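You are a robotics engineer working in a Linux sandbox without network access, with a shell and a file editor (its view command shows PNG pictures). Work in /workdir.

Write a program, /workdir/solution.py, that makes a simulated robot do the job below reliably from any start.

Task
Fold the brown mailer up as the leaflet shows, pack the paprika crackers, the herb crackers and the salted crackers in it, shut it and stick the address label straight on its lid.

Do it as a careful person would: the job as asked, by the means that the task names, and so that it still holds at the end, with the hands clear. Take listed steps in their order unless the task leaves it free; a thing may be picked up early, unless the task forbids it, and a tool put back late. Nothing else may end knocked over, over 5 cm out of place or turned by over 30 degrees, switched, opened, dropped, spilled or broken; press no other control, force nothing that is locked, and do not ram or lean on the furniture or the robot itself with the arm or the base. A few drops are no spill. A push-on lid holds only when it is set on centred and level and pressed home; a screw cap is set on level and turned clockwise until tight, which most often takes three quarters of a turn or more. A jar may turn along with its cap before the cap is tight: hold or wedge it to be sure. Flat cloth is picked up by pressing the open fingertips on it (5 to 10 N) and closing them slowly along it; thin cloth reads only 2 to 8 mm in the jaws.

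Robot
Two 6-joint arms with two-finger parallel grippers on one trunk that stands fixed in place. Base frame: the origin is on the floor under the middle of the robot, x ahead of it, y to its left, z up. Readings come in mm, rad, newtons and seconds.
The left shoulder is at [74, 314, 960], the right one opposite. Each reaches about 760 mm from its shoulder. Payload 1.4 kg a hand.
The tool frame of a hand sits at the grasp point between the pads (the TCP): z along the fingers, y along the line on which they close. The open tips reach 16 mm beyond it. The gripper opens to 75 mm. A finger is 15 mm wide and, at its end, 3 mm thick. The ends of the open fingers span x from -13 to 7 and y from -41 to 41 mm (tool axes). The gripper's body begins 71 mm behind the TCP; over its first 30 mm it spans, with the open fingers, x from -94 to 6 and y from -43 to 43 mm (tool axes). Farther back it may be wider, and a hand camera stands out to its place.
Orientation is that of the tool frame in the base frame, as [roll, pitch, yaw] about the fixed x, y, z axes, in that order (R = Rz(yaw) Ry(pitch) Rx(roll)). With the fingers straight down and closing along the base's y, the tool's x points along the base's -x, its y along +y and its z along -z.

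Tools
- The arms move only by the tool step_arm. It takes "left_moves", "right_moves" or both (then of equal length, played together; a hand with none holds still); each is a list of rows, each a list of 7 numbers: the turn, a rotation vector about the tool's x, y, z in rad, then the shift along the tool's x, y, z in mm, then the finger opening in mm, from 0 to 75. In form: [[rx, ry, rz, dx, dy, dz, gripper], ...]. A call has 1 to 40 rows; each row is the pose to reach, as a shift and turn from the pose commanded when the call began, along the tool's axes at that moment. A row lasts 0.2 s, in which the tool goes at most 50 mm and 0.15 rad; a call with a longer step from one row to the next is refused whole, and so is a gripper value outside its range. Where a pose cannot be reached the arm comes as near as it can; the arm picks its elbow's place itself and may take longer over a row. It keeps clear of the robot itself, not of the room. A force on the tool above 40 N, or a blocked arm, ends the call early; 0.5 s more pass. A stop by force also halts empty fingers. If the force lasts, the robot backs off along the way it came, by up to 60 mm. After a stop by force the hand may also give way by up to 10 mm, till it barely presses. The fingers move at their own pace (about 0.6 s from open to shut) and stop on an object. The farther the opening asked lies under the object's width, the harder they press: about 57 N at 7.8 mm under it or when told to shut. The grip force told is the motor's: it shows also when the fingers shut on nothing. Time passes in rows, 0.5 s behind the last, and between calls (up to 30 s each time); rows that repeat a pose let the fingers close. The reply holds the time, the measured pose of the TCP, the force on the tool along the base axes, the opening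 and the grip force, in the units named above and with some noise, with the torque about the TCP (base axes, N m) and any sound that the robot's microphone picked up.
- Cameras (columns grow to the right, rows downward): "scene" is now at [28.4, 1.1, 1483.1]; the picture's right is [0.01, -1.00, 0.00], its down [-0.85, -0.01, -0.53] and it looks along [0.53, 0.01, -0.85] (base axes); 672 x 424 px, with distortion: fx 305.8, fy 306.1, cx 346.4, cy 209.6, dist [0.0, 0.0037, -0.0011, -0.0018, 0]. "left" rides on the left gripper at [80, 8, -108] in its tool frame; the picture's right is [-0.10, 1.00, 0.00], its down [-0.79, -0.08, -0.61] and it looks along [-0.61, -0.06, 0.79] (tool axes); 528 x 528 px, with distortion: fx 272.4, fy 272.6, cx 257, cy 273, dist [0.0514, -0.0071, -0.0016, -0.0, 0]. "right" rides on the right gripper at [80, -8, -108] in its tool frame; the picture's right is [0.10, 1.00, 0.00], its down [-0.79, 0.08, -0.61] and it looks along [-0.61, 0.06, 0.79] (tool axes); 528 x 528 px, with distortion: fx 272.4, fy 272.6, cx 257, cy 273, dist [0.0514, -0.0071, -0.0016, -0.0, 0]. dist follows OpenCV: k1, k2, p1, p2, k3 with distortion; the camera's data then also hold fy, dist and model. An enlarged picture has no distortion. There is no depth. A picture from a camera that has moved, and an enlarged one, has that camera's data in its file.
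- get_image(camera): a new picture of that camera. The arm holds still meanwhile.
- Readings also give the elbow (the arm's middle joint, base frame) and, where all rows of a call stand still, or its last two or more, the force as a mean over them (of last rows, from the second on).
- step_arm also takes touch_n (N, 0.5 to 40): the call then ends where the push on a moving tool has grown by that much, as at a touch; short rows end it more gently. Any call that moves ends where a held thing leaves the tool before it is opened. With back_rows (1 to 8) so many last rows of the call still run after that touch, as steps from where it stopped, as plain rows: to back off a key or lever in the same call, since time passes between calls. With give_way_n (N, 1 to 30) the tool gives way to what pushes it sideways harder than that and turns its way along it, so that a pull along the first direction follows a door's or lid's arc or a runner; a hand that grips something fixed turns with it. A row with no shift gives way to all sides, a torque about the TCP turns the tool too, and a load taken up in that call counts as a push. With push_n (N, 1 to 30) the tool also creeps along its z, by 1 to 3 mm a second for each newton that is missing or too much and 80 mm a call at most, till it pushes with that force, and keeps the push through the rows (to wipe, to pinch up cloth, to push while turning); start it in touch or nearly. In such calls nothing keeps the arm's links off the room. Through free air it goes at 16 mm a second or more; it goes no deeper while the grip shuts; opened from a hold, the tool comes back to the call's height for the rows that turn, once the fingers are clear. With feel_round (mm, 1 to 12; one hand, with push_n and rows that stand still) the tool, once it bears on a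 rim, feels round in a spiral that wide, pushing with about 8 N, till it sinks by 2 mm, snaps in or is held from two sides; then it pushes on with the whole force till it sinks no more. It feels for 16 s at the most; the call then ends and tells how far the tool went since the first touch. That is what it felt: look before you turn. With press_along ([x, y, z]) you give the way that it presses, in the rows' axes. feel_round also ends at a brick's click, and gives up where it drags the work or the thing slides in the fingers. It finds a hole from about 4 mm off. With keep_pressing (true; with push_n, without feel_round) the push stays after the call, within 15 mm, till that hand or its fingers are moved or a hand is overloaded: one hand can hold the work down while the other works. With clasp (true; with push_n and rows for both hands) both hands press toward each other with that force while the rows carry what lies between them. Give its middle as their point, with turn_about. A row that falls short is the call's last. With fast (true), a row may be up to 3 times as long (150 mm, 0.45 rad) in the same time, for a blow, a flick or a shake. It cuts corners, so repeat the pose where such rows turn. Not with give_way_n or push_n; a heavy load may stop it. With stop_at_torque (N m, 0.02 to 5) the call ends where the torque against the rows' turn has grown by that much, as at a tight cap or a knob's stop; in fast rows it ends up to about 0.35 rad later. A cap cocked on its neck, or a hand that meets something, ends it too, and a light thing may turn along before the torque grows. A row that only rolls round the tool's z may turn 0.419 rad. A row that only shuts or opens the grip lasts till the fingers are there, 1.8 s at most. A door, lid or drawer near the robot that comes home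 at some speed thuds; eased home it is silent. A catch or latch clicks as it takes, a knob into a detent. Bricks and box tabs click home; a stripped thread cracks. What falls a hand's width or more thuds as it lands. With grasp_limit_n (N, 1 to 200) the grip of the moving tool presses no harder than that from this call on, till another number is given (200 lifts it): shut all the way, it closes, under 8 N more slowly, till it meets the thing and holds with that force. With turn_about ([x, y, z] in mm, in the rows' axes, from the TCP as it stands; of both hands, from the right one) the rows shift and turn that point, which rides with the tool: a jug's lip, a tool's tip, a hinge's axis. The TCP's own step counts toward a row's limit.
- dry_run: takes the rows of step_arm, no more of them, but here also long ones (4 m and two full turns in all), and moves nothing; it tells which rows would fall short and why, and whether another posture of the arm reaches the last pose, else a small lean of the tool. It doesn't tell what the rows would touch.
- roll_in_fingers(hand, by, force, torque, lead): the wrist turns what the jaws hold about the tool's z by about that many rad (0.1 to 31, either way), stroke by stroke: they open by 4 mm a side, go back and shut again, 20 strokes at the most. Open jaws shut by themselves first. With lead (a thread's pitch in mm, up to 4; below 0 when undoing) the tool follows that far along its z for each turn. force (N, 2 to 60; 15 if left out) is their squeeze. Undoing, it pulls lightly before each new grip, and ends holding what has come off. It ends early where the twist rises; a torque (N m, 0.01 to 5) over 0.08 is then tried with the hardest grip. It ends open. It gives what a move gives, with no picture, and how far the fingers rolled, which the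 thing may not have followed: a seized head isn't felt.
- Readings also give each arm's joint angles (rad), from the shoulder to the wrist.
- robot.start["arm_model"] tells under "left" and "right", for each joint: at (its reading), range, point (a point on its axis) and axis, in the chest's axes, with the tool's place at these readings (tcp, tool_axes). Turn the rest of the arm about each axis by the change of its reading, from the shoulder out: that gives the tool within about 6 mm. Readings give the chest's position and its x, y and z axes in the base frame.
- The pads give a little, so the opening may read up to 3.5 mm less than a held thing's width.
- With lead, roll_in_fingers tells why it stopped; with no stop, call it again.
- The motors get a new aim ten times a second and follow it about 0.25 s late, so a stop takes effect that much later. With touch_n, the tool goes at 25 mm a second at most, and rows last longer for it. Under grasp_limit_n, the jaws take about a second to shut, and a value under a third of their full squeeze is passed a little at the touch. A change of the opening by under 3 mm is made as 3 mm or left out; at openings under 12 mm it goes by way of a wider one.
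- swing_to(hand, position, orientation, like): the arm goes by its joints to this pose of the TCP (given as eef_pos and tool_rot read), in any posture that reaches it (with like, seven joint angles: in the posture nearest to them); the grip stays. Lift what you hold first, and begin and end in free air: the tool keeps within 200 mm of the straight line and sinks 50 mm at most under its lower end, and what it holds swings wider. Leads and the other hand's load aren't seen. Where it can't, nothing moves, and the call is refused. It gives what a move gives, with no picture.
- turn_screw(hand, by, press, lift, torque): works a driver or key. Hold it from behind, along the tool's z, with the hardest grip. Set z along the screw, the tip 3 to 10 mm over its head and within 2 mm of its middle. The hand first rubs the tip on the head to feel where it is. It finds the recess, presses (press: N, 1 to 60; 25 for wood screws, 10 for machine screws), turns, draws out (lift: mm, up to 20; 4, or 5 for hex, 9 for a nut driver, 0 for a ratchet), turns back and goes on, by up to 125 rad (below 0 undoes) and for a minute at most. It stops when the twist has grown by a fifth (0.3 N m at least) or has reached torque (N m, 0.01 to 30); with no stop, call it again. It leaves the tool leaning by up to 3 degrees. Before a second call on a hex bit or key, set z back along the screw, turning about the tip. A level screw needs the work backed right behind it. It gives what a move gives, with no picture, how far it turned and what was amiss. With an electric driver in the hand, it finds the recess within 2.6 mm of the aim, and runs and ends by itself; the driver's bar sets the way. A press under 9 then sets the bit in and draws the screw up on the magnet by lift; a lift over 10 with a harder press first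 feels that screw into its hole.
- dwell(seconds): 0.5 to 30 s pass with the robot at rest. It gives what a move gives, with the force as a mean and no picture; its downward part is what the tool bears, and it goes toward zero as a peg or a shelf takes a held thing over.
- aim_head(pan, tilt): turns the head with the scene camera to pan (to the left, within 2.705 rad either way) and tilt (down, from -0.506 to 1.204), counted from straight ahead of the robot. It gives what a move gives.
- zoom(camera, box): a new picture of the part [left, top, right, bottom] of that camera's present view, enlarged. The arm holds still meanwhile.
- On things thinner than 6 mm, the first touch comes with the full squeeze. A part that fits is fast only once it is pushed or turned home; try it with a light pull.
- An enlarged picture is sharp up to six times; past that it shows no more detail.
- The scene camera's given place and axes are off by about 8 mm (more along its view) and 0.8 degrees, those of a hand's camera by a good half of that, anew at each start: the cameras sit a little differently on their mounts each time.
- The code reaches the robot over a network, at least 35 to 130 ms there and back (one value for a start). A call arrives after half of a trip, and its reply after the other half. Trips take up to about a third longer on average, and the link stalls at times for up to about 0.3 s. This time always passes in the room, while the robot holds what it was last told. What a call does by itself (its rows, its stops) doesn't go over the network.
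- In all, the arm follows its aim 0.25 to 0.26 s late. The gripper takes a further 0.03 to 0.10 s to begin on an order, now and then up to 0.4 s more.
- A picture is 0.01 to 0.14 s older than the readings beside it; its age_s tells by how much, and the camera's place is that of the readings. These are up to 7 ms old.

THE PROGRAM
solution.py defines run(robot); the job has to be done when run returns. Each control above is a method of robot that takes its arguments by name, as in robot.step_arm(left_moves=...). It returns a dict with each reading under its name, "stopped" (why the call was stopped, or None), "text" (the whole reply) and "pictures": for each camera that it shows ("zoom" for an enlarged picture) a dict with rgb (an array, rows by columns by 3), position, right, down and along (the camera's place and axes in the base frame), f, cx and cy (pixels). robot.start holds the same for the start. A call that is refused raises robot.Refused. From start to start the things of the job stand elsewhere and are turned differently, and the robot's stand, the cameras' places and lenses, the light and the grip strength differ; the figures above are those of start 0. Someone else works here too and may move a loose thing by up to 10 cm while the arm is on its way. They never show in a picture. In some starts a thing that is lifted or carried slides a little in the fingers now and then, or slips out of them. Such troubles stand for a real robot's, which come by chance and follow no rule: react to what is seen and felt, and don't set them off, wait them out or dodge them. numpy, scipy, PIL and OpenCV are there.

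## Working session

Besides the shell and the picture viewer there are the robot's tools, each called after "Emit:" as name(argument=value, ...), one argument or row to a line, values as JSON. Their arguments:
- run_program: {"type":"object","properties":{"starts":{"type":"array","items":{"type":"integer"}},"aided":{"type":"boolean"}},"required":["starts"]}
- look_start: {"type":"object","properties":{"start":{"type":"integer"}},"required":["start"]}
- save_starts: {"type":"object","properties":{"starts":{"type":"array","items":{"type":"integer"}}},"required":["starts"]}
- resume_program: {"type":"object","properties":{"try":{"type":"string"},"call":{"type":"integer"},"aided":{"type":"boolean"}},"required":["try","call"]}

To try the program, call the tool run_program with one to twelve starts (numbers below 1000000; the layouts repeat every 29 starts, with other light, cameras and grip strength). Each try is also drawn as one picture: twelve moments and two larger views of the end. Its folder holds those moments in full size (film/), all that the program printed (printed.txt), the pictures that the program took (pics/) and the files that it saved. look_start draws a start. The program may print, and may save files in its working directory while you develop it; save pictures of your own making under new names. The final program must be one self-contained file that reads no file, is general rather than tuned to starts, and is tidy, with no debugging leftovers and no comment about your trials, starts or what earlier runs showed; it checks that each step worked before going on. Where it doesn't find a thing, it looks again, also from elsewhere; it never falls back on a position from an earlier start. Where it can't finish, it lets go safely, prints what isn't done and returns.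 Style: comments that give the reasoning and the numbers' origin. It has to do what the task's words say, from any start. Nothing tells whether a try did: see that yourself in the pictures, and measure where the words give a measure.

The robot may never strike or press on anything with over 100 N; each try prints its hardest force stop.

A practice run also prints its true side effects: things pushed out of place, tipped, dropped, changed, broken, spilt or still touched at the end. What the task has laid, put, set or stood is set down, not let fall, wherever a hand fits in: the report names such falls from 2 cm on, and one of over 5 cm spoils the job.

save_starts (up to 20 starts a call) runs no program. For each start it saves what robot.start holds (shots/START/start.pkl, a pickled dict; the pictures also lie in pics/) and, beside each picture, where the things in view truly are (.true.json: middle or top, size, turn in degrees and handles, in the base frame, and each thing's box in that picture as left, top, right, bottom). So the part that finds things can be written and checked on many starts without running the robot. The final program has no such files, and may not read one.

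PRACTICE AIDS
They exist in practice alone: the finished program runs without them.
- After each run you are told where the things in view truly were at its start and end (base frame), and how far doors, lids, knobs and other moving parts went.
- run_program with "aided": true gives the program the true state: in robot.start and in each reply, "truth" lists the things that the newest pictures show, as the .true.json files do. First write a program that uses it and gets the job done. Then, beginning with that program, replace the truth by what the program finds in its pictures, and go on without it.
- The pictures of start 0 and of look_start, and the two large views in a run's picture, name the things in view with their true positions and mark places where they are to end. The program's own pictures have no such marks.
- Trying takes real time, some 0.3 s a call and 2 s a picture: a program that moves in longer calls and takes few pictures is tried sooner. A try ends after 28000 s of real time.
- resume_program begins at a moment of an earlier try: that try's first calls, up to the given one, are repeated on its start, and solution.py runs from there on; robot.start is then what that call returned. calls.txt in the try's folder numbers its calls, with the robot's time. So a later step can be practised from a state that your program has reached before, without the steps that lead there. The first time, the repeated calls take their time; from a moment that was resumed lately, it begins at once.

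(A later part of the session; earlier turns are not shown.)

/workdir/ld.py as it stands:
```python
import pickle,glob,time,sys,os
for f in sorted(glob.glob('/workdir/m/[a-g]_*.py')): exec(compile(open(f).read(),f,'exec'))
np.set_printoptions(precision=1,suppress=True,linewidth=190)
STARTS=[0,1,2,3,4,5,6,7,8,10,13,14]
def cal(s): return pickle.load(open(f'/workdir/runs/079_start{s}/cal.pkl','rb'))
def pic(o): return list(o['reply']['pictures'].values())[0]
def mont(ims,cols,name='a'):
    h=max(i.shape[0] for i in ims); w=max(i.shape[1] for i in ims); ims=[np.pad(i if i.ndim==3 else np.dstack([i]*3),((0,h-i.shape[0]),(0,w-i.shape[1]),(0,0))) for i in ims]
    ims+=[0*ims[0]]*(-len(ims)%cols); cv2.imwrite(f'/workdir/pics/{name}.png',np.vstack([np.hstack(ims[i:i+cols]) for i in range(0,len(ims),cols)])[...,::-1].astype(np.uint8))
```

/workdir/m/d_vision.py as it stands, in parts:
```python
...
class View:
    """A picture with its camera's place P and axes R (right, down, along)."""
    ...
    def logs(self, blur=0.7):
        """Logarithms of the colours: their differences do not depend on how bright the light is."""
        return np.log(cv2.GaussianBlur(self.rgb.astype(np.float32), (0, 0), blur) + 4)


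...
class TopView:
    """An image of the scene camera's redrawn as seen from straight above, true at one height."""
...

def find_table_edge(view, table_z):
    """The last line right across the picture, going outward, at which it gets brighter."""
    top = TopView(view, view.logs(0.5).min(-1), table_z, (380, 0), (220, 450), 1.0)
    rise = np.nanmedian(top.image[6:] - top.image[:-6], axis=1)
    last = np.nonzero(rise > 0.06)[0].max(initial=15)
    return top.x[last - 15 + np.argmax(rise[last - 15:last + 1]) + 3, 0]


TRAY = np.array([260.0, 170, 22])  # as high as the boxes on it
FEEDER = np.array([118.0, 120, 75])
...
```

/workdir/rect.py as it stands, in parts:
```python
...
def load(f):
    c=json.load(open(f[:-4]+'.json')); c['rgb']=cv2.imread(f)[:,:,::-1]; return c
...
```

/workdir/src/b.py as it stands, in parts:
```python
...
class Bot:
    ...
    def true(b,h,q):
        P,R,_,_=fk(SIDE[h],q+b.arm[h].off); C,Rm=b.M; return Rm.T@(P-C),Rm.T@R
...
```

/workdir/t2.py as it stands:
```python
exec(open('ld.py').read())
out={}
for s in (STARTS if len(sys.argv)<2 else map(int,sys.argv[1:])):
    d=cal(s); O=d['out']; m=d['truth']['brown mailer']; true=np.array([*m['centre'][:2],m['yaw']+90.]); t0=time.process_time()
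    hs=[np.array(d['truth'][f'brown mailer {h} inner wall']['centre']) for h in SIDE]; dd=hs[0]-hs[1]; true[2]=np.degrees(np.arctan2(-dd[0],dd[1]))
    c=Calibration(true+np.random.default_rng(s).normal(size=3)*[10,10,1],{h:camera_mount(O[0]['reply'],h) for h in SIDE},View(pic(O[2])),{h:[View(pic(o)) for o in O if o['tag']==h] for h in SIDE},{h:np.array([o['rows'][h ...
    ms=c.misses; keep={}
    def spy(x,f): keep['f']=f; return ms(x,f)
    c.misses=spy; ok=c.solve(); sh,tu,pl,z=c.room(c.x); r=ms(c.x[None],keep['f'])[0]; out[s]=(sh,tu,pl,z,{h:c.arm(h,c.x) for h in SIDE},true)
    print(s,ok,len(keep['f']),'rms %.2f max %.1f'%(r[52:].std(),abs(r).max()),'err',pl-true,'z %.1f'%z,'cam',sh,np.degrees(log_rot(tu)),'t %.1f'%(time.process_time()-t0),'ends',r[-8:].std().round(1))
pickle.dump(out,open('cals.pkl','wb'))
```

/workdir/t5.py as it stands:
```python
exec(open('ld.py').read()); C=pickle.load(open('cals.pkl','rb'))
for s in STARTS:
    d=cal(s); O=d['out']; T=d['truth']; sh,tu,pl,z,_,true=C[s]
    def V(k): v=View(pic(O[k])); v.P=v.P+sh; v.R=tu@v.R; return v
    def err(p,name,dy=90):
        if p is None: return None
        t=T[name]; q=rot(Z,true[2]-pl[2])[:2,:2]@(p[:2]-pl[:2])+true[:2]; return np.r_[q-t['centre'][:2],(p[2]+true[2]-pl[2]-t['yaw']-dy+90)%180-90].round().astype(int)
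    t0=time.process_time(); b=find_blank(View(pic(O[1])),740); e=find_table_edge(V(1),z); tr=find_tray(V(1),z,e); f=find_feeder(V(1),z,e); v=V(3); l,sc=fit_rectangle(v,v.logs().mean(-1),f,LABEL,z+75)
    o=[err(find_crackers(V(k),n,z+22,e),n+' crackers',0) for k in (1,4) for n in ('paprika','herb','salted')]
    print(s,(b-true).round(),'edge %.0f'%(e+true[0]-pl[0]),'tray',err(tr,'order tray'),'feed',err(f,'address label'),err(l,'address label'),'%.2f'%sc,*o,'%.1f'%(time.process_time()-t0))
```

```bash
cd /workdir && python3 - <<'E'
s=open('m/d_vision.py').read()
a=s.index("def find_table_edge("); b=s.index("TRAY = ")
s=s[:a]+'''def find_table_edge(view, table_z):
    """The top is brighter than its front face: find the last line right across at which it gets brighter."""
    top = TopView(view, view.logs(0.5).min(-1), table_z, (350, 0), (170, 450), 1.0)
    rise = np.nanpercentile(top.image[6:] - top.image[:-6], 30, axis=1)
    peaks = np.nonzero((rise[1:-1] > 0.03) & (rise[1:-1] >= rise[:-2]) & (rise[1:-1] > rise[2:]))[0]
    return top.x[peaks[-1] + 4, 0] if len(peaks) else None


'''+s[b:]
open('m/d_vision.py','w').write(s)
E
python3 t5.py | cut -c1-90
cat > t6.py <<'E'
exec(open('ld.py').read()); C=pickle.load(open('cals.pkl','rb'))
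for s in STARTS:
    d=cal(s); O=d['out']; sh,tu,pl,z,_,true=C[s]; v=View(pic(O[1])); v.P=v.P+sh; v.R=tu@v.R
    top = TopView(v, v.logs(0.5).min(-1), z, (350, 0), (170, 450), 1.0); rise = np.nanpercentile(top.image[6:] - top.image[:-6], 30, axis=1)
    k=int(np.argmax(rise)); print(s,top.x[k+3,0]+true[0]-pl[0],(rise[k-4:k+24:2]*100).round().astype(int), 'rest max',(rise[k+24:]*100).max().round())
E
python3 t6.py
```

```text
0 [-16.   3.  -0.] edge 336 tray [1 1 1] feed [ 0  2 -1] [ 1 -1  0] 0.95 [ 3  1 -1] None [
1 [ -5. -12.  -0.] edge 285 tray [-2  1  1] feed [-2  1  3] [ 1 -1  0] 0.98 [4 4 0] [-2 -4
2 [-1.  2.  1.] edge 336 tray [ 2  1 -1] feed [ 0  3 -1] [ 1 -1  0] 0.95 [5 4 0] None [4 3
3 [-11.   1.  -1.] edge 285 tray [-1  0  0] feed [0 2 0] [ 1 -1  0] 0.95 [4 3 0] [-1  0  0
4 [30. -3. -0.] edge 284 tray [-1  2  1] feed [-3  0  5] [1 0 0] 0.94 [5 6 0] None [6 6 0]
5 [-2. -9. -1.] edge 285 tray [1 1 0] feed [ 0 -1  2] [ 1 -1  0] 0.89 [2 3 0] [0 3 1] [4 5
6 [ 13. -20.  -0.] edge 335 tray [1 0 0] feed [ 0  1 -1] [ 2 -1  0] 0.98 [ 5  4 -1] None [
7 [22.  0. -1.] edge 285 tray [ 1  1 -1] feed [0 1 1] [ 0 -1 -1] 0.89 [8 3 0] None [5 1 0]
8 [ 2. -4. -0.] edge 236 tray [1 1 0] feed [-1  5 -1] [ 1 -1  0] 0.92 [ 3  1 -1] None [ 2 
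10 [4. 7. 1.] edge 236 tray [-1 -1  0] feed [1 1 3] [ 2 -1  0] 1.00 [4 4 0] None [1 2 1] [
13 [ 6. 11. -1.] edge 337 tray [1 3 0] feed [-2  1  3] [ 1 -1  0] 0.88 [4 5 0] None [4 4 0
14 [-2. 15. -0.] edge 337 tray [3 0 0] feed [ 0  7 -3] [ 1 -1  0] 0.97 [6 3 1] [ 1 -2 -1] 
0 325.8783291377318 [ 9 17 24 19 17 21 17 23 11  0 -1 -1  0  0] rest max -0.0
1 284.5171007478036 [35 44 67 56 24  3 -2 -2 -2 -1 -1 -1 -1 -1] rest max -0.0
2 324.5654082542518 [-5 34 93 85 52 10 36 56 65 33 11 -2 -2 -1] rest max -0.0
3 285.2980425490526 [32 43 79 72 31  6 -1 -1  0  0  0  0 -1 -1] rest max -0.0
4 284.4831381333716 [37 47 64 56 33 11  1 -1 -1  0  0  0  0 -1] rest max -0.0
5 188.359572145428 [-5 11 38 17 -3 -7 -6 -3 -2 -1 -1 -1 -2 -2] rest max 33.0
6 324.2593132906887 [11 31 53 48 29 22 29 48 48 35 11  1 -1 -1] rest max -1.0
7 277.4237920816156 [21 42 48 33 29 31 39 23  7  0 -1 -2 -1 -1] rest max -1.0
8 235.98846959429358 [ 14  95 110  86  29   3   0   0   0   0   0   0   0   0] rest max -0.0
10 235.56321455384284 [ 48  91 105  67  22  -2  -2  -2  -1   0   0   0   0   0] rest max 0.0
13 325.53644725816764 [20 34 46 35 21 18 31 38 35 15  1 -2 -2 -2] rest max -0.0
14 325.53758760161764 [20 52 63 54 33 20 28 40 38 19  5  0 -1 -1] rest max -0.0
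```

```bash
cd /workdir && sed -e "s/true+np.random.default_rng(s).normal(size=3)\*\[10,10,1\]/find_blank(View(pic(O[1])),740)/" -i t2.py && python3 t2.py && cat src/st.py
```

```text
0 True 23 rms 0.61 max 2.3 err [-9.1 -2.  -0.4] z 740.7 cam [ 7.7 -0.  -3.1] [-0.4 -0.3  0.1] t 1.7 ends 0.5
1 True 23 rms 0.71 max 2.7 err [-2.7 -1.5 -0.2] z 740.9 cam [-3.7  2.  10.3] [ 0.5 -0.2  0.5] t 1.9 ends 0.7
2 True 23 rms 0.78 max 2.3 err [-10.6  -2.3  -0. ] z 742.4 cam [-5.7 -6.4 17.6] [0.  0.6 0. ] t 1.9 ends 0.4
3 True 23 rms 0.73 max 2.5 err [ 1.2 -1.3 -0. ] z 739.9 cam [10.   2.7  8.1] [-0.2  0.1  0. ] t 1.8 ends 0.5
4 True 23 rms 0.64 max 2.2 err [ 4.1 -2.  -0.2] z 739.9 cam [-9.6  2.5  7. ] [ 0.1  1.  -0.2] t 1.8 ends 0.8
5 True 23 rms 0.67 max 2.3 err [-1.3  3.3  0.5] z 740.6 cam [ 2.2  7.9 -2.9] [ 0.1 -0.   0.5] t 1.7 ends 0.8
6 True 23 rms 0.60 max 1.8 err [ 0.8 -2.8 -0.3] z 740.3 cam [  4.3   7.5 -14.2] [0.6 0.3 0.6] t 1.8 ends 0.5
7 True 23 rms 0.77 max 2.4 err [0.9 0.5 0.3] z 740.2 cam [-7.4  4.2  1.8] [-0.5  0.8  0.4] t 1.8 ends 0.4
8 True 23 rms 0.74 max 3.6 err [-5.7 -3.7  0. ] z 742.3 cam [-4.2  7.1 -0.2] [-0.3  0.1 -0.3] t 2.1 ends 0.5
10 True 23 rms 0.66 max 2.3 err [-7.3  1.8  0. ] z 741.1 cam [ 6.7 -2.6 -4.4] [-0.3  0.7 -0.1] t 1.7 ends 0.6
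13 True 23 rms 0.73 max 2.8 err [ 1.3 -4.2 -0.1] z 740.1 cam [-0.5 -0.4 17. ] [-1.   0.7  0.3] t 1.8 ends 0.8
14 True 23 rms 0.72 max 2.1 err [-1.7  2.3  0.1] z 740.3 cam [-3.5  0.  16. ] [-1.   0.1  0.1] t 1.8 ends 0.4
def both(f): return {h:f(s) for h,s in SIDE.items()}
def push_out(b,to):
    R=rot(Y,-12)@DOWN; P=lambda s,x,z: np.array([x,s*188,z])
    for h,s in SIDE.items(): move(b,h,at(P(s,70,50),R,0))
    b.go(**both(lambda s:[at(P(s,70,12))]))
    b.go(**both(lambda s:[at(P(s,70,1)),at(F=[0,0,-2]),at(P(s,60,1),F=[-1.5,0,-2])]),v=3,tag='touch')
    b.place(*to)
    b.go(**both(lambda s:[at(P(s,60,1),R,F=[-1.5,0,-2])]*2),v=12,tag='push')
    b.go(**both(lambda s:[at(P(s,68,15)),at(P(s,75,60))]))
def press(P,F): return [at(P)]+[at(P,F=[0,0,-f]) for f in np.arange(2,F+1,2.5)]
def holdpose(h,th=85,g=0,y=45,lean=30,hh=30,F=(0,0,0),M=(0,0,0),**k):
    s=SIDE[h]; return at(*wallpose(-1,th,s*y,s*lean,h=hh,var=s,**k),g,F,M)
def front_wall(b,yR=-38,t=17):
    RL=rot(X,-40)@rot(Z,-90)@DOWN; H=np.array([14,45,3.])
    R=rot(Y,-t)@rot(X,28)@rot(Z,90)@DOWN; m=R[:,1]*np.sign(R[0,1]); dn=rot(Y,-t)@-Z
    def B(th,f=0.,gap=0):
        o,r,n=wallax(-1,th); return at(o+57.5*r-1.4*n+yR*Y+dn*24+m*(37.5-gap),R,75,n*3.5*min(th/12,1)-f*r)
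    def A(th,load=1):
        o,r,n=wallax(-1,th); return at(o+40*r-1.4*n+yR*Y+m*37.5,R,75,load*4.5*n)
    L=lambda f: at(F=[-f,0,-15])
    move(b,'left',at(H+Z*50,RL,50)); move(b,'right',at(B(0,0,12)[0]-dn*55,R,75))
    b.go(left=[at(H+Z*10)],right=[B(0,0,12)],v=15)
    b.go(left=press(H,15),v=3,tag='hold')
    b.go(right=[B(0),B(0,2),B(0,4),B(0,6),B(0,7)],left=[L(f) for f in (0,0,0,0,1,2,3)],v=4,tag='press')
    b.go(right=[B(th,f) for th,f in ((4,7),(8,7),(14,6.5))],v=4,tag='lift')
    b.go(right=[B(th,f) for th,f in ((22,5.5),(30,4.5))],v=4,tag='lift')
    b.go(right=[B(th,f) for th,f in ((45,2.5),(60,1))],left=[L(2)],v=5,tag='lift')
    b.go(right=[A(th) for th in (75,90,105,120,135)],v=8,tag='crease')
    b.go(right=[A(th,0) for th in (120,105,90,78)],left=[L(0)],tag='back')
    b.go(right=[holdpose('right',82,g) for g in (30,0,0,0,0,0)],v=10,tag='shut')
    b.go(left=[at(H),at(H+[0,30,60])],v=15); b.ang['fw']=82
def carry(b,h,to):
    P,R=b.aim(h); b.place(*to); b.go(**{h:[at(P,R)]},v=15,w=.05,tag='carried')
def take_wall(b,h,**k):
    move(b,h,holdpose(h,80,36,back=50,**k)); b.go(**{h:[holdpose(h,80,36,**k)]+[holdpose(h,82,0,**k)]*5+[holdpose(h,85,**k)]},v=12,tag='take wall'); b.ang['fw']=85
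def bear(b,h,F=10): b.go(**{h:[at(F=[0,0,-f]) for f in np.arange(2.5,F+1,2.5)]},tag='bear')
def let_go(b,h,back=50,g=30):
    P,R=b.aim(h); b.go(**{h:[at(P,R)]*2+[at(P,R,g)]*3+[at(P-back*R[:,2])]},v=20)
def crank_plan(b,e,psi,ths,var=-1,h=26,a=18):
    BE=np.arange(-40,61,5.); L=np.array([0,8,16,24.]); cost=[]
    for th in ths:
        PR=[earpose(e,th,be,psi,var,h=h,a=a) for be in BE]; P=np.array([p for p,_ in PR])[:,None]+L[:,None]*Z; R=np.array([r for _,r in PR])[:,None]
        q,sl=reach(b,'left',P,R); cost.append(np.abs(BE)[:,None]+L*(1 if th<115 else 10)+30*np.maximum(0,8-roomgap(b,1,q,3)[0])+3000*np.maximum(0,.1-sl))
    S=np.array([(x,y) for x in BE for y in L]); T=((S[:,None]-S)**2).sum(-1)*.1; tot=cost[0].ravel(); back=[]
    for c in cost[1:]: t=tot[:,None]+T; back.append(t.argmin(0)); tot=t.min(0)+c.ravel()
    i=[tot.argmin()]
    for k in back[::-1]: i.append(k[i[-1]])
    log('plan',tot.min(),S[i[::-1]].T.tolist())
    return S[i[::-1]]
def back_wall(b,psi=30,roll=14,top=132):
    o=wallax(-1,0)[0]; piv=np.array([0,-222,0.]); up=lambda w,k: moved(w,rot(X,roll*k),piv)
    ep=lambda k,th,g,be=5,**kw: up(moved(at(*earpose(1,th,be,psi,-1,h=30,a=20,**kw),g),rot(Y,5*k),o),k)
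    poses=[('right',up(holdpose('right',75),1)),('left',ep(1,0,56,back=60)),('right',holdpose('right')),('left',ep(0,45,0,15)),('left',moved(ep(0,90,0,0),np.eye(3),t=15*Z)),('left',moved(ep(0,top,0,-8),np.eye(3),t=10*Z))]
    carry(b,'right',best_place(b,poses,dict(fw=80),range(0,41,5),pairs=[(0,1),(2,3)]))
    H=at(*b.aim('right')); observe(b)
    H=at(*b.aim('right')); b.go(right=[up(moved(H,rot(Y,-7),o),1)],tag='roll')
    move(b,'left',ep(1,0,56,back=60)); b.go(left=[ep(1,0,56)],v=12,tag='fork'); b.look('fork',cam='left')
    b.go(left=[ep(1,0,0)]*5,tag='shut')
    b.go(left=[ep(k,45-45*k,0,10-5*k) for k in (.75,.5,.25,0)],right=[up(H,k) for k in (.75,.5,.25,0)],tag='down'); b.ang['bw']=45
    let_go(b,'right'); move(b,'right')
    ths=np.r_[np.arange(45,top-5,10.),top]; S=crank_plan(b,1,psi,ths,h=30,a=20)
    def w(th,g=0,m=0.2,**k):
        be,lift=[np.interp(th,ths,S[:,i]) for i in (0,1)]; P,R=earpose(1,th,be,psi,-1,h=30,a=20,**k)
        return at(P+Z*lift,R,g,[0,0,-1.5*(lift<4)],[0,-m,0])
    b.go(left=[w(t) for t in ths[1:]],tag='crank'); b.look('top')
    b.go(left=[w(t,m=0) for t in np.linspace(top,75,6)[1:]],tag='back'); let_go(b,'left',70,26); b.ang['bw']=70
    move(b,'left'); observe(b)
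def flap_in(b,h,name,r,a,top=155):
    s=SIDE[h]; flat=('base',)+tuple(n+k for n in 'lr' if b.ang.get(n+'ow',0)<10 for k in ('ow','wt','iw')); ang=dict(b.ang)
    def tip(be,off=5):
        R,t=fold({**ang,name:be})[name]; p=R@[r,s*a,-off]+t; p[2]=max(p[2],15); return p
    def pts(be):
        A={**ang,name:be}; R,t=fold(A)[name]; return np.vstack([cloud(A,skip=(name,)+flat),(CLOUD[name]+[0,0,10])@R.T+t])
    BE=[0,25,50,75,100,120,140,top,130,100]
    st=[(tip(0,26)+[0,s*40,40],0,pts(0)),(tip(0,24),0,pts(0))]+[(tip(be),0,pts(be)) for be in BE]+[(tip(85,18),0,pts(80)),(tip(85,18)+[0,s*30,30],0,pts(80))]
    W=[at(x[0],R,0) for x,R in zip(st,route(b,h,st))]
    move(b,h,W[0]); b.go(**{h:W[1:2]},v=12); b.go(**{h:W[2:10]},v=12,tag='top'); b.go(**{h:W[10:]},v=20,tag='away'); b.ang[name]=80
def arc(s,c,r,a,off=3,x=0):
    a=np.radians(a); return np.array([x,s*(c[0]+r*np.cos(a)+off*np.sin(a)),c[1]+r*np.sin(a)-off*np.cos(a)])
def ears(b,h,extra=()):
    s=SIDE[h]; o=other(h); take_wall(b,o)
    poses=[(o,holdpose(o))]+[(h,at([x,s*y,z],ori(s*az,t,s*sp),0)) for x,y,z,az,t,sp in ((80,173,60,80,40,10),(75,133,20,80,45,10),(35,70,25,135,55,25),(-70,133,20,120,55,-80),(-30,65,20,85,55,-90))]
    carry(b,o,best_place(b,poses+list(extra),b.ang,range(-30,31,10),pairs=[(0,3),(0,5)])); bear(b,o)
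    for e in (1,-1): observe(b); flap_in(b,h,h[0]+'fb'[e>0]+'e',e*74.5,133)
def under(s,y,z): return at([0,s*y,z],rot(X,-s*48)@rot(Y,-15)@DOWN,0)
def lift_flap(b,h,roll=11,piv=110,back=True):
    s=SIDE[h]; o=other(h); H=at(*b.aim(o)); A=lambda a,off=5: at(arc(s,(98.2,1.4),102,a,off))
    move(b,h,under(s,255,95)); b.go(**{o:[moved(H,rot(X,s*roll),np.array([0,-s*piv,0]))]},tag='roll')
    b.go(**{h:[under(s,242,45),under(s,232,9),under(s,198,9)]},v=15,tag='under')
    b.go(**{h:[A(a) for a in (15,25,35)],o:[H,at(F=[0,0,-3]),at(F=[0,0,-6])]},v=20,tag='35')
    b.go(**{h:[A(a) for a in (45,60,75,90,98)]},v=15,tag='90')
    if b.ang[h[0]+'ow']<80 and not getattr(b,'fake',0): raise RuntimeError('flap')
    b.go(**{h:[A(a) for a in (85,70,55,45)]+[under(s,225,80)]},v=25,tag='back'); b.ang[h[0]+'ow']=40
def barpose(s,th,f=0,up=0):
    o,r,n=wallax(1,th); p=o+45*r+45*n; return at([0,s*74,p[2]+up],rot(X,-s*48)@rot(Z,-s*90)@DOWN,np.clip(2*p[0]-5,0,75),[0,0,-f])
def bars(b,h,F=10):
    s=SIDE[h]; move(b,h,barpose(s,55,0,45)); b.go(**{h:[barpose(s,55,0,8)]})
    b.go(**{h:[barpose(s,th,f) for th,f in ((55,0),(60,1),(65,2),(70,2.5),(75,3),(80,3.5),(85,4),(90,5),(92,F),(92,F))]},v=3,tag='bars'); b.look('bars')
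def lidpose(h,th,g=0,F=(0,0,0),back=0):
    s=SIDE[h]; P,R=wallpose(1,th,s*72,s*62,h=105,var=s); R=rot(Y,-max(0,78-th))@R; return at(P-back*R[:,2],R,g,F)
def take_lid(b,h):
    th=b.ang['bw']; move(b,h,lidpose(h,th,70,back=90)); b.go(**{h:[lidpose(h,th,70)]},v=20); b.go(**{h:[lidpose(h,th,0)]*5},tag='lid')
    w=lidpose(h,th); o=wallax(1,max(th,78)); o=w[0]-105*o[1]; o[1]=0
    b.go(**{h:[moved(at(*w[:3],[0,0,-f]),rot(Y,-k*(91-max(th,78))),o,wallax(1,0)[0]-o) for k,f in ((.3,2),(.6,4),(1,6),(1,8))]},v=5,tag='upright'); b.ang['bw']=90
def die(s,p,tilt,g=56,F=(0,0,0),lean=30):
    R=rot(X,-s*tilt)@rot(Y,-lean)@DOWN; return at(p+R[:,1]*s*g/2-5*X,R,g,F)
def roll_over(b,h):
    s=SIDE[h]; P=lambda y,z: np.array([0,s*y,z]); A=lambda a,tilt,g,off=3: die(s,arc(s,(98.2,1.4),102,a,off),tilt,g,lean=15+15*min(a,90)/90)
    a0=b.ang[h[0]+'ow']; move(b,h,die(s,P(245,70),48,0,lean=15)); b.go(**{h:[die(s,P(230,30),48,0,lean=15),A(a0-10,48,0)]},v=20)
    b.go(**{h:[A(a,t,g) for a,t,g in ((35,45,0),(50,40,0),(62,35,14),(70,35,28),(78,35,42),(86,35,56),(92,35,56))]},v=15,tag='90')
    B=lambda a,tilt: die(s,arc(s,(96,60),45,90+a),tilt,F=-2.5*P(np.cos(np.radians(a)),np.sin(np.radians(a))))
    b.go(**{h:[B(a,35-a*.25) for a in (15,30,45,60)]},v=10,tag='60')
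    b.go(**{h:[B(a,35-a*.25) for a in (75,90,100)]},v=8,tag='flat'); b.look('flat',cam=h)
    K=lambda y,z,tilt,out=102: die(s,P(y,z),tilt,(out-y)/np.cos(np.radians(tilt)),(0,0,-2))
    b.go(**{h:[K(54,46,8,106),K(59,36,5,104),K(65,26,2)]},v=5,tag='down'); b.look('down',cam=h)
    b.go(**{h:[K(y,z,0) for y,z in ((69,22),(73,19),(77,16),(81,14),(85,13))]},v=5,tag='close'); b.look('close',cam=h)
    b.go(**{h:[at(P(95,13)-5*X,g=11)]*5},tag='11'); b.look('11',cam=h)
    b.go(**{h:[at(P(95,13)-5*X,g=0)]*8},tag='squeeze'); b.look('squeeze',cam=h)
def first_side(b):
    ears(b,'right'); let_go(b,'left'); move(b,'left'); move(b,'right'); observe(b)
    ears(b,'left',[('left',under(1,240,50)),('left',under(1,200,14)),('right',lidpose('right',62)),('left',die(1,np.array([0,65,30]),0,37))])
    lift_flap(b,'left'); b.go(right=[holdpose('right',90)]); let_go(b,'right'); observe(b)
    take_lid(b,'right'); observe(b); roll_over(b,'left')
def two(s,A,B,z,F=(0,0,0)):
    m=np.array([1,s,1.]); A,B=np.array(A)*m,np.array(B)*m; y=unit(B-A); z=np.array(z)*m; R=frame(z-y*(y@z),s*y); g=min(75,np.linalg.norm(B-A))
    return at(A+y*g/2,R,g,np.array(F)*m)
def twist_over(b,h):
    s=SIDE[h]; P=lambda y,z: np.array([0,s*y,z]); A=lambda a,tilt,g,off=3: die(s,arc(s,(98.2,1.4),102,a,off),tilt,g,lean=15+15*min(a,90)/90)
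    a0=b.ang[h[0]+'ow']; move(b,h,die(s,P(245,70),48,0,lean=15)); b.go(**{h:[die(s,P(230,30),48,0,lean=15),A(a0-10,48,0)]},v=20)
    b.go(**{h:[moved(A(a,t,g),np.eye(3),t=-X*min(28,a-30)) for a,t,g in ((35,45,0),(50,40,0),(62,35,14),(70,35,28),(78,35,42),(86,35,56),(92,35,56))]},v=15,tag='90')
    def T(a,x,B,z,fx=0): return two(s,arc(1,(96,60),45,90+a,x=x),B,z,[fx,-2.5*np.cos(np.radians(a)),-2.5*np.sin(np.radians(a))])
    b.go(**{h:[T(15,-35,(-70,142,72),(.5,-.5,-.7)),T(30,-35,(-95,110,72),(.5,-.4,-.7)),T(50,-35,(-103,84,68),(.4,-.3,-.8)),T(75,-35,(-103,72,46),(.4,-.25,-.8))]},v=10,tag='60')
    b.go(**{h:[T(75,-18,(-52,78,46),(.5,-.25,-.8),2.5)]},v=5,tag='push')
    b.go(**{h:[T(88,-18,(-52,78,43),(.5,-.2,-.8),2.5),T(100,-18,(-52,78,40),(.5,-.1,-.9),2.5)]},v=8,tag='flat')
    b.go(**{h:[T(100,-22,(-72,84,42),(.5,-.1,-.9)),T(100,-22,(-68,108,42),(.5,-.1,-.9)),T(100,-18,(-36,121,42),(.5,-.15,-.85)),T(100,-5,(-5,110,45),(.5,-.15,-.85))]},v=12,tag='round')
    K=lambda y,z,tilt,out=102: die(s,P(y,z),tilt,(out-y)/np.cos(np.radians(tilt)),(0,0,-2))
    b.go(**{h:[K(54,46,8,106),K(59,36,5,104),K(65,26,2)]},v=5,tag='down')
    b.go(**{h:[K(y,z,0) for y,z in ((69,22),(73,20),(77,19))]},v=5,tag='close')
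def show(b,h):
    f=b.last[h+'_finger_force']; b.look('obs',cam=h); log('   ',*[b.ang[k] for k in ('fw','bw',h[0]+'ow',h[0]+'wt',h[0]+'iw')],'N',f)
def sidepose(s,z=28,g=0,F=(0,0,0),lean=25,tilt=0): return at([-8,s*95,z],rot(X,-s*tilt)@rot(Y,-lean)@DOWN,g,F)
def anchor(b,h):
    s=SIDE[h]; move(b,h,sidepose(s,85,40)); b.go(**{h:[sidepose(s,g=40)]+[sidepose(s)]*5},v=15,tag='anchor')
def roll2(b,h):
    s=SIDE[h]; P=lambda y,z: np.array([0,s*y,z]); A=lambda a,tilt,g,off=3: die(s,arc(s,(98.2,1.4),102,a,off),tilt,g,lean=15+15*min(a,90)/90)
    a0=b.ang[h[0]+'ow']; move(b,h,die(s,P(245,70),48,0,lean=15)); b.go(**{h:[die(s,P(230,30),48,0,lean=15),A(a0-10,48,0)]},v=20)
    b.go(**{h:[A(a,t,g) for a,t,g in ((45,42,0),(62,35,14),(70,35,28),(78,35,42),(86,35,56),(92,35,56))]},v=15,tag='90')
    B=lambda a,tilt: die(s,arc(s,(96,60),45,90+a),tilt,F=-2.5*P(np.cos(np.radians(a)),np.sin(np.radians(a))))
    b.go(**{h:[B(a,35-a*.25) for a in (15,30,45,60,75,90,100)]},v=10,tag='flat')
    K=lambda y,z,tilt,out=102: die(s,P(y,z),tilt,(out-y)/np.cos(np.radians(tilt)),(0,0,-2))
    b.go(**{h:[K(54,46,8,106),K(59,36,5,104),K(65,26,2)]},v=5,tag='down')
    b.go(**{h:[K(y,z,0) for y,z in ((69,22),(73,20),(77,19))]},v=5,tag='close'); show(b,h)
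def seat(b,h):
    s=SIDE[h]; P=lambda y,z: np.array([-5,s*y,z])
    b.go(**{h:[at(P(94,15),g=0)]*8},tag='shut'); show(b,h)
    b.go(**{h:[at(P(94,17),g=7)]*4},tag='7'); show(b,h)
    for z,F in ((13,12),(10,16),(8,20)):
        b.go(**{h:[at(P(94,z),F=[0,0,-F])]*3},v=3,tag='drag%d'%F); show(b,h)
    b.go(**{h:[at(P(94,14))]*3},v=3,tag='rest'); b.go(**{h:[at(g=14)]*3+[at(g=36)]*3+[at(P(94,85))]},tag='open'); show(b,h)
    if b.ang[h[0]+'ow']<85 and not getattr(b,'fake',0): raise RuntimeError('sprang open')
    R=rot(Y,-15)@rot(Z,s*45)@DOWN; P=lambda z:[0,s*92,z]
    b.go(**{h:[at(P(80),R,0),at(P(68),R,0)]}); b.go(**{h:press(P(59),20)+[at(F=[0,0,-20])]*3},v=3,tag='press'); b.go(**{h:[at(P(62))]*2+[at(P(100))]},v=15,tag='off'); show(b,h)
def find(b,name):
    t=[t for t in b.truth if t['name'].startswith(name)][0]; return b.M[1].T@(np.array(t['centre'])-b.M[0]),b.M[1].T@rot(Z,t['yaw'])
def top(b,h):
    s=SIDE[h]; R=rot(Y,-15)@rot(Z,s*45)@DOWN; P=lambda z:[-10,s*93,z]
    b.go(**{h:[at(P(80),R,0),at(P(68),R,0)]}); b.go(**{h:press(P(59),17)+[at(F=[0,0,-17])]},v=3,tag='press'); b.go(**{h:[at(P(62))]*2+[at(P(100))]},v=15,tag='off')
def pack(b,name,y):
    h='left'; move(b,h); r=b.r.get_image(camera='scene'); b.n+=1; b.note(r); c,Rc=find(b,name); best=[]; G=rot(Y,-35)@DOWN; off=np.array([5,0,-2.])
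    for k in (0,180):
        Rk=Rc@rot(Z,k); q,sl=reach(b,h,c+Rk@off,Rk@G); best.append((min(sl*200,gap(b,h,q,60,cloud(b.ang)) if 0 else handgap(c+Rk@off,Rk@G,60,cloud(b.ang)),roomgap(b,1,q,60)[0]+30,40)+Rk[0,0],k))
    Rk=Rc@rot(Z,max(best)[1]); P=c+Rk@off; R=Rk@G; log('pack',name,best)
    move(b,h,at(P+50*Z,R,62)); b.go(left=[at(P+12*Z),at(P)],v=15); b.go(left=[at(g=0)]*3,grasp_limit_n=12,tag='grip'); b.go(left=[at(P+90*Z)],tag='lift')
    T=rot(X,np.sign(y)*7); P=np.array([4,y,11.8+2.5*abs(np.sign(y))])+T@off; R=T@G
    move(b,h,at(P+[-25,0,85],R)); b.go(left=[at(P+15*Z)],v=20); b.go(left=[at(P),at(F=[0,0,-1])],v=5,tag='set')
    b.go(left=[at(g=47)]*3+[at(P+60*Z-15*X),at(P+95*Z-40*X)],v=20,tag='left it')
def sweep(b,h,name,p,moment,r,top=160,near=(0,40,30)):
    s=SIDE[h]; ang=dict(b.ang)
    def tip(be,off=4.5):
        R,t=fold({**ang,name:be})[name]; return R@[*p,-off]+t
    def pts(be):
        A={**ang,name:be}; R,t=fold(A)[name]; return np.vstack([cloud(A,skip=(name,)),(CLOUD[name]+[0,0,10])@R.T+t])
    BE=[0,15,40,65,90,115,135,150,top,130,100]; near=np.array(near)*[1,s,1]
    st=[(tip(0,22)+near,0,pts(0)),(tip(0,20),0,pts(0))]+[(tip(be),0,pts(be)) for be in BE]+[(tip(88,18),0,pts(80)),(tip(88,18)+near-20*X,0,pts(80))]
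    K=[0,0,0,1,1,1,1,1,1,1,1.2,.4,0,0,0]; N=[fold({**ang,name:be})[name][0][:,2] for be in [0,0]+BE+[0,0]]
    W=[at(x[0],R,0,k*n*moment/r) for x,R,k,n in zip(st,route(b,h,st),K,N)]
    move(b,h,W[0]); b.go(**{h:W[1:2]},v=15); b.go(**{h:W[2:7]},v=12,tag='90'); b.go(**{h:W[7:11]+W[10:11]},v=12,tag='top'); b.go(**{h:W[11:]},v=20,tag='away'); b.ang[name]=80
def lidframe(phi,tau):
    p,t=np.radians([phi,tau]); u=np.array([-np.cos(p),0,np.sin(p)]); n=np.array([np.sin(p),0,np.cos(p)])
    return np.array([56.5,0,59.4])+109.2*u,u,n,u*np.cos(t)-n*np.sin(t),u*np.sin(t)+n*np.cos(t)
def shut(b,h,var=1,y=0):
    o=other(h)
    def one(phi,t,a=14,gap=0,f=1.8):
        K,u,n,_,_=lidframe(phi,80); R=rot(Y,-t)@rot(Z,var*90)@DOWN; m=rot(Y,-t)@X
        return at(K-a*u+(1.4+gap+a*np.tan(np.radians(max(0,t+phi-90))))*n-37.5*m+y*Y,R,75,-f*n-min(f,2)*1.8*np.sin(np.radians(phi))*u)
    def V(phi,tau,a=30,c=28,f=2.2):
        K,u,n,d,m=lidframe(phi,tau); A=K-a*u+1.4*n; B=K+c*d+1.4*m; j=A-B; t=np.degrees(np.arctan2(j[2],j[0]))
        return at((A+B)/2+y*Y,rot(Y,-t)@rot(Z,var*90)@DOWN,np.linalg.norm(j),-f*n-.5*f*Z)
    move(b,h,moved(one(90,40,gap=5,f=0),np.eye(3),t=65*Z)); b.go(**{h:[one(90,40,gap=8,f=0),one(90,40,f=0)]},v=15)
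    b.go(**{h:[one(p,t,a) for p,t,a in ((80,38,14),(68,30,14))]},v=10,tag='68'); b.look('68',half=150)
    b.go(**{h:[one(p,t,a) for p,t,a in ((56,22,18),(46,12,25))]},v=10,tag='46'); b.look('46',cam=h)
    b.go(**{h:[V(44,85),V(42,105),V(38,114)]},v=8,tag='V'); b.look('V',cam=h)
    b.go(**{h:[V(32,114),V(26,113),V(20,110)]},v=6,tag='in'); b.look('in',cam=h)
    b.go(**{h:[one(20,25,28,f=3),one(10,22,25,f=4),one(0,22,22,f=6),one(0,22,22,f=9)]},v=6,tag='shut'); b.look('shut',cam=h)
    b.go(**{h:[one(0,22,22,f=0),one(0,22,22,gap=70,f=0)]},v=10,tag='off'); b.look('off',half=150)
def sd(a): return np.sin(np.radians(a))
def cd(a): return np.cos(np.radians(a))
UP=dict(fw=90,bw=90)
def on(h,name,ang,u,y,lam,g=0,back=0,off=0,F=(0,0,0)):
    s=SIDE[h]; R,t=fold({**UP,**ang})[name]; d=R@[cd(lam),s*sd(lam),0]
    return at(R@[114.5+u,s*y,off]+t+back*d,frame(-d,-s*R[:,2]),g,F)
def need(b,h,lo,hi):
    if not getattr(b,'fake',0) and not lo<b.last[h+'_grip_width']<hi: raise RuntimeError('grip '+h)
def flap(b,h,y=42,r=30,lam=42):
    o=other(h); s=SIDE[h]; G=lambda **k: on(o,'l',{},42,70,68,**k)
    def T(tool,tau=None,g=0,back=0,f=0,r=r):
        w=on(h,'tf',{'tf':tool},109.2+r,y,lam,g,back)
        if tau is None: return w
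        n=fold({**UP,'tf':tool})['tf'][0][:,2]; R,t=fold({**UP,'tf':tau})['tf']
        return at(R@[223.7+r,s*y,-1.4]+t+n*g/2-back*w[1][:,2],w[1],g,f*R[:,2])
    move(b,o,G(g=36,back=80)); move(b,h,T(0,g=30,back=55))
    b.go(**{o:[G(g=36)]+[G()]*3+[G(F=[0,0,-5])],h:[T(0,g=30)]*3+[T(0)]*3},v=20,tag='hold'); need(b,h,1.5,4); need(b,o,1.5,4)
    b.go(**{h:[T(t) for t in (20,40,58,74)]},w=.13,tag='twist'); b.look('twist',cam=h)
    b.go(**{h:[T(74,76,16,f=4),T(72,88,36,f=6),T(68,105,50,f=6),T(62,125,56,f=6),T(55,145,56,f=6),T(52,160,56,f=6),T(52,160,56,f=6)]},v=8,tag='over'); b.look('over',cam=h)
    b.go(**{h:[T(58,130,56,f=2),T(66,100,50),T(70,70,36),T(70,68,30,back=50)]},v=15,tag='off'); b.look('off',half=150); b.go(**{o:[G()]+[G(g=30)]*2}); b.ang['tf']=max(b.ang['tf'],75*getattr(b,'fake',0))
    if b.ang['tf']<55: raise RuntimeError('flap')
def wings(b,top=93):
    W=lambda h,t,**k: on(h,h[0]+'lw',{h[0]+'lw':t},52,110,72,**k); B=lambda f: {h:f(h) for h in SIDE}
    b.go(**B(lambda h:[W(h,0,g=30)]+[W(h,0)]*3),v=15,tag='grip'); need(b,'left',1.5,4); need(b,'right',1.5,4)
    b.go(**B(lambda h:[W(h,t,F=[0,0,-1.5]) for t in np.linspace(0,top,8)[1:]]),w=.13,tag='twist')
    b.go(**B(lambda h:[W(h,t) for t in (80,65,52)]+[W(h,52,g=24)]*2+[W(h,52,g=24,back=45)]),w=.13,tag='back'); b.ang.update(llw=50,rlw=50)
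    D=lambda h,y,g=36,f=0,l=0,**k: on(h,'l',{'l':l},50,y,74,g,off=g/2-8.5 if g>17 else 0,F=[0,-SIDE[h]*f,0],**k)
    b.go(**B(lambda h:[W(h,25,g=30,back=60),D(h,140),D(h,112,f=1),D(h,85,f=3.5),D(h,64,f=2)]),v=15,w=.13,tag='die')
    b.go(**B(lambda h:[D(h,64,18,f=1)]*2+[D(h,64,0)]*3),tag='squeeze'); b.ang.update(llw=170,rlw=170); b.look('squeeze',half=150); need(b,'left',3.5,20)
    return D
def corner(s,phi,tau,a,c,N1=1.,N2=0.,y=0,lean=25,gap=0,var=1):
    K,u,n,d,m=lidframe(phi,tau); A=K-a*u+1.4*n; B=K+c*d+1.4*m; j=A-B; t=max(6,np.degrees(np.arctan2(j[2],j[0])))
    R=rot(Y,-t)@rot(X,-s*lean)@rot(Z,var*90)@DOWN
    return at(B+np.linalg.norm(j)/2*(rot(Y,-t)@X)+s*y*Y-gap*R[:,2],R,np.linalg.norm(j),-N1*n-N2*m)
def tuck(b,h,D,t0=37,phi=37,**k):
    o=other(h); s=SIDE[h]
    b.go(**{h:[D(h,64,24)]*2+[D(h,90,30),D(h,150,30)]},v=20,tag='leave'); b.ang[h[0]+'lw']=85; b.look('left',half=150)
    def low(l,f=5,w=None):
        p=D(o,64,0,l=l); F=np.array([0,0,-f]); hinge=np.array([56.5,0,59.4]); M=-.18*Y-np.cross(p[0]-hinge,F)*Y/1000
        if w is not None: F=F-w[3][:3]*[1,0,.5]; M=-.18*Y-(np.cross(p[0]-hinge,F)+np.cross(w[0]-hinge,w[3][:3]))*Y/1000
        return at(*p[:3],F,M)
    b.go(**{o:[low(l) for l in np.linspace(5,90-phi,6)]},tag='lower'); b.ang['l']=90-phi
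    V=lambda *a,**j: corner(s,*a,y=15,**k,**j)
    move(b,h,V(phi,t0,22,42,0,gap=45)); b.go(**{h:[V(phi,t0,22,42,0,gap=6)]},v=20)
    W=[V(phi,*x) for x in ((t0,22,42,1,0),(t0+8,22,42,1.5,2),(55,22,42,1.5,3),(65,23,41,1.5,3.5),(75,24,40,1.5,4),(85,26,39,1.5,4),(95,28,37,2,3),(105,30,35,2,2))]
    b.go(**{h:W,o:[low(90-phi,5,w) for w in W]},v=8,tag='V'); b.look('V',cam=h)
    if b.ang['tf']<85 and not getattr(b,'fake',0): raise RuntimeError('V')
    b.go(**{h:[V(phi,105,30,35,1.8)],o:[D(o,64,0,l=90-phi)]}); b.go(**{o:[D(o,64,16,l=90-phi)]*2+[D(o,90,16,l=90-phi),D(o,150,16,l=90-phi)]},v=15,tag='out')
    b.go(**{h:[V(34,112,30,33,1.8),V(27,112,30,30,2),V(19,110,30,28,2)]},v=5,tag='in'); b.look('in',cam=h)
    def one(phi,t,a,g=75,gap=0,f=0):
        K,u,n,_,_=lidframe(phi,80); R=rot(Y,-t)@rot(X,-s*k.get('lean',25))@rot(Z,k.get('var',1)*90)@DOWN
        return at(K-a*u+(1.4+gap)*n-g/2*(rot(Y,-t)@X)+s*15*Y,R,g,-f*n)
    b.go(**{h:[one(19,25,28,55,f=3),one(10,22,25,f=4),one(0,22,22,f=6),one(0,22,22,f=9)]},v=6,tag='shut'); b.look('shut',cam=h)
    b.go(**{h:[one(0,22,22),one(0,22,22,gap=70)]},v=12,tag='off'); b.look('off',cam=h)
def stop(s,gap=0,f=0,z=42,y=0): return at([61+3+gap,s*y,z],rot(Y,-8)@rot(X,-s*48)@rot(Z,-s*90)@DOWN,0,[-f,0,0])
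def knee(b,h,y=10):
    o=other(h); s=SIDE[h]; t0=b.ang['tf']; p0=90-b.ang['l']
    def V(phi,tau,a,c,F,**k): w=corner(s,phi,tau,a,c,y=y,lean=15,**k); return at(*w[:3],[F[0],0,-F[1]])
    move(b,h,V(p0,t0,24,40,(0,0),gap=40)); b.go(**{h:[V(p0,t0,24,40,(0,0),gap=4)]},v=20)
    b.go(**{h:[V(p0,t0,24,40,(0,1)),V(50,t0+8,24,40,(0,2)),V(38,t0+12,24,40,(0,2))]},v=8,tag='down'); b.look('down',cam=h); b.ang['l']=52
    move(b,o,stop(-s,25,y=-y)); b.go(**{o:[stop(-s,2,y=-y)]},v=10)
    XX=((37,80,25,39,(1,2)),(36,92,27,38,(2.5,2)),(35,102,30,37,(3.5,1.5)),(35,110,32,36,(4.5,1.5)))
    b.go(**{h:[V(*x) for x in XX],o:[stop(-s,0,x[4][0],y=-y) for x in XX]},v=5,tag='fold'); b.look('fold',cam=h)
    XX=((29,110,32,34,(4.5,2)),(24,110,32,30,(4.5,2)),(19,108,30,25,(4,2.5)))
    b.go(**{h:[V(*x) for x in XX],o:[stop(-s,0,x[4][0],y=-y) for x in XX]},v=5,tag='in'); b.look('in',cam=h)
    def one(phi,t,a,g=75,gap=0,f=0):
        K,u,n,_,_=lidframe(phi,80); R=rot(Y,-t)@rot(X,-s*15)@rot(Z,90)@DOWN
        return at(K-a*u+(1.4+gap)*n-g/2*(rot(Y,-t)@X)+s*y*Y,R,g,-f*n)
    b.go(**{h:[V(19,108,30,25,(0,2.5)),one(19,25,28,55,f=3),one(10,22,25,f=4),one(0,22,22,f=6),one(0,22,22,f=9)],o:[stop(-s,0,y=-y)]*2+[stop(-s,15,y=-y)]},v=6,tag='shut'); b.look('shut',cam=h)
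    b.go(**{h:[one(0,22,22),one(0,22,22,gap=70)]},v=12,tag='off'); b.look('off',cam=h)
```

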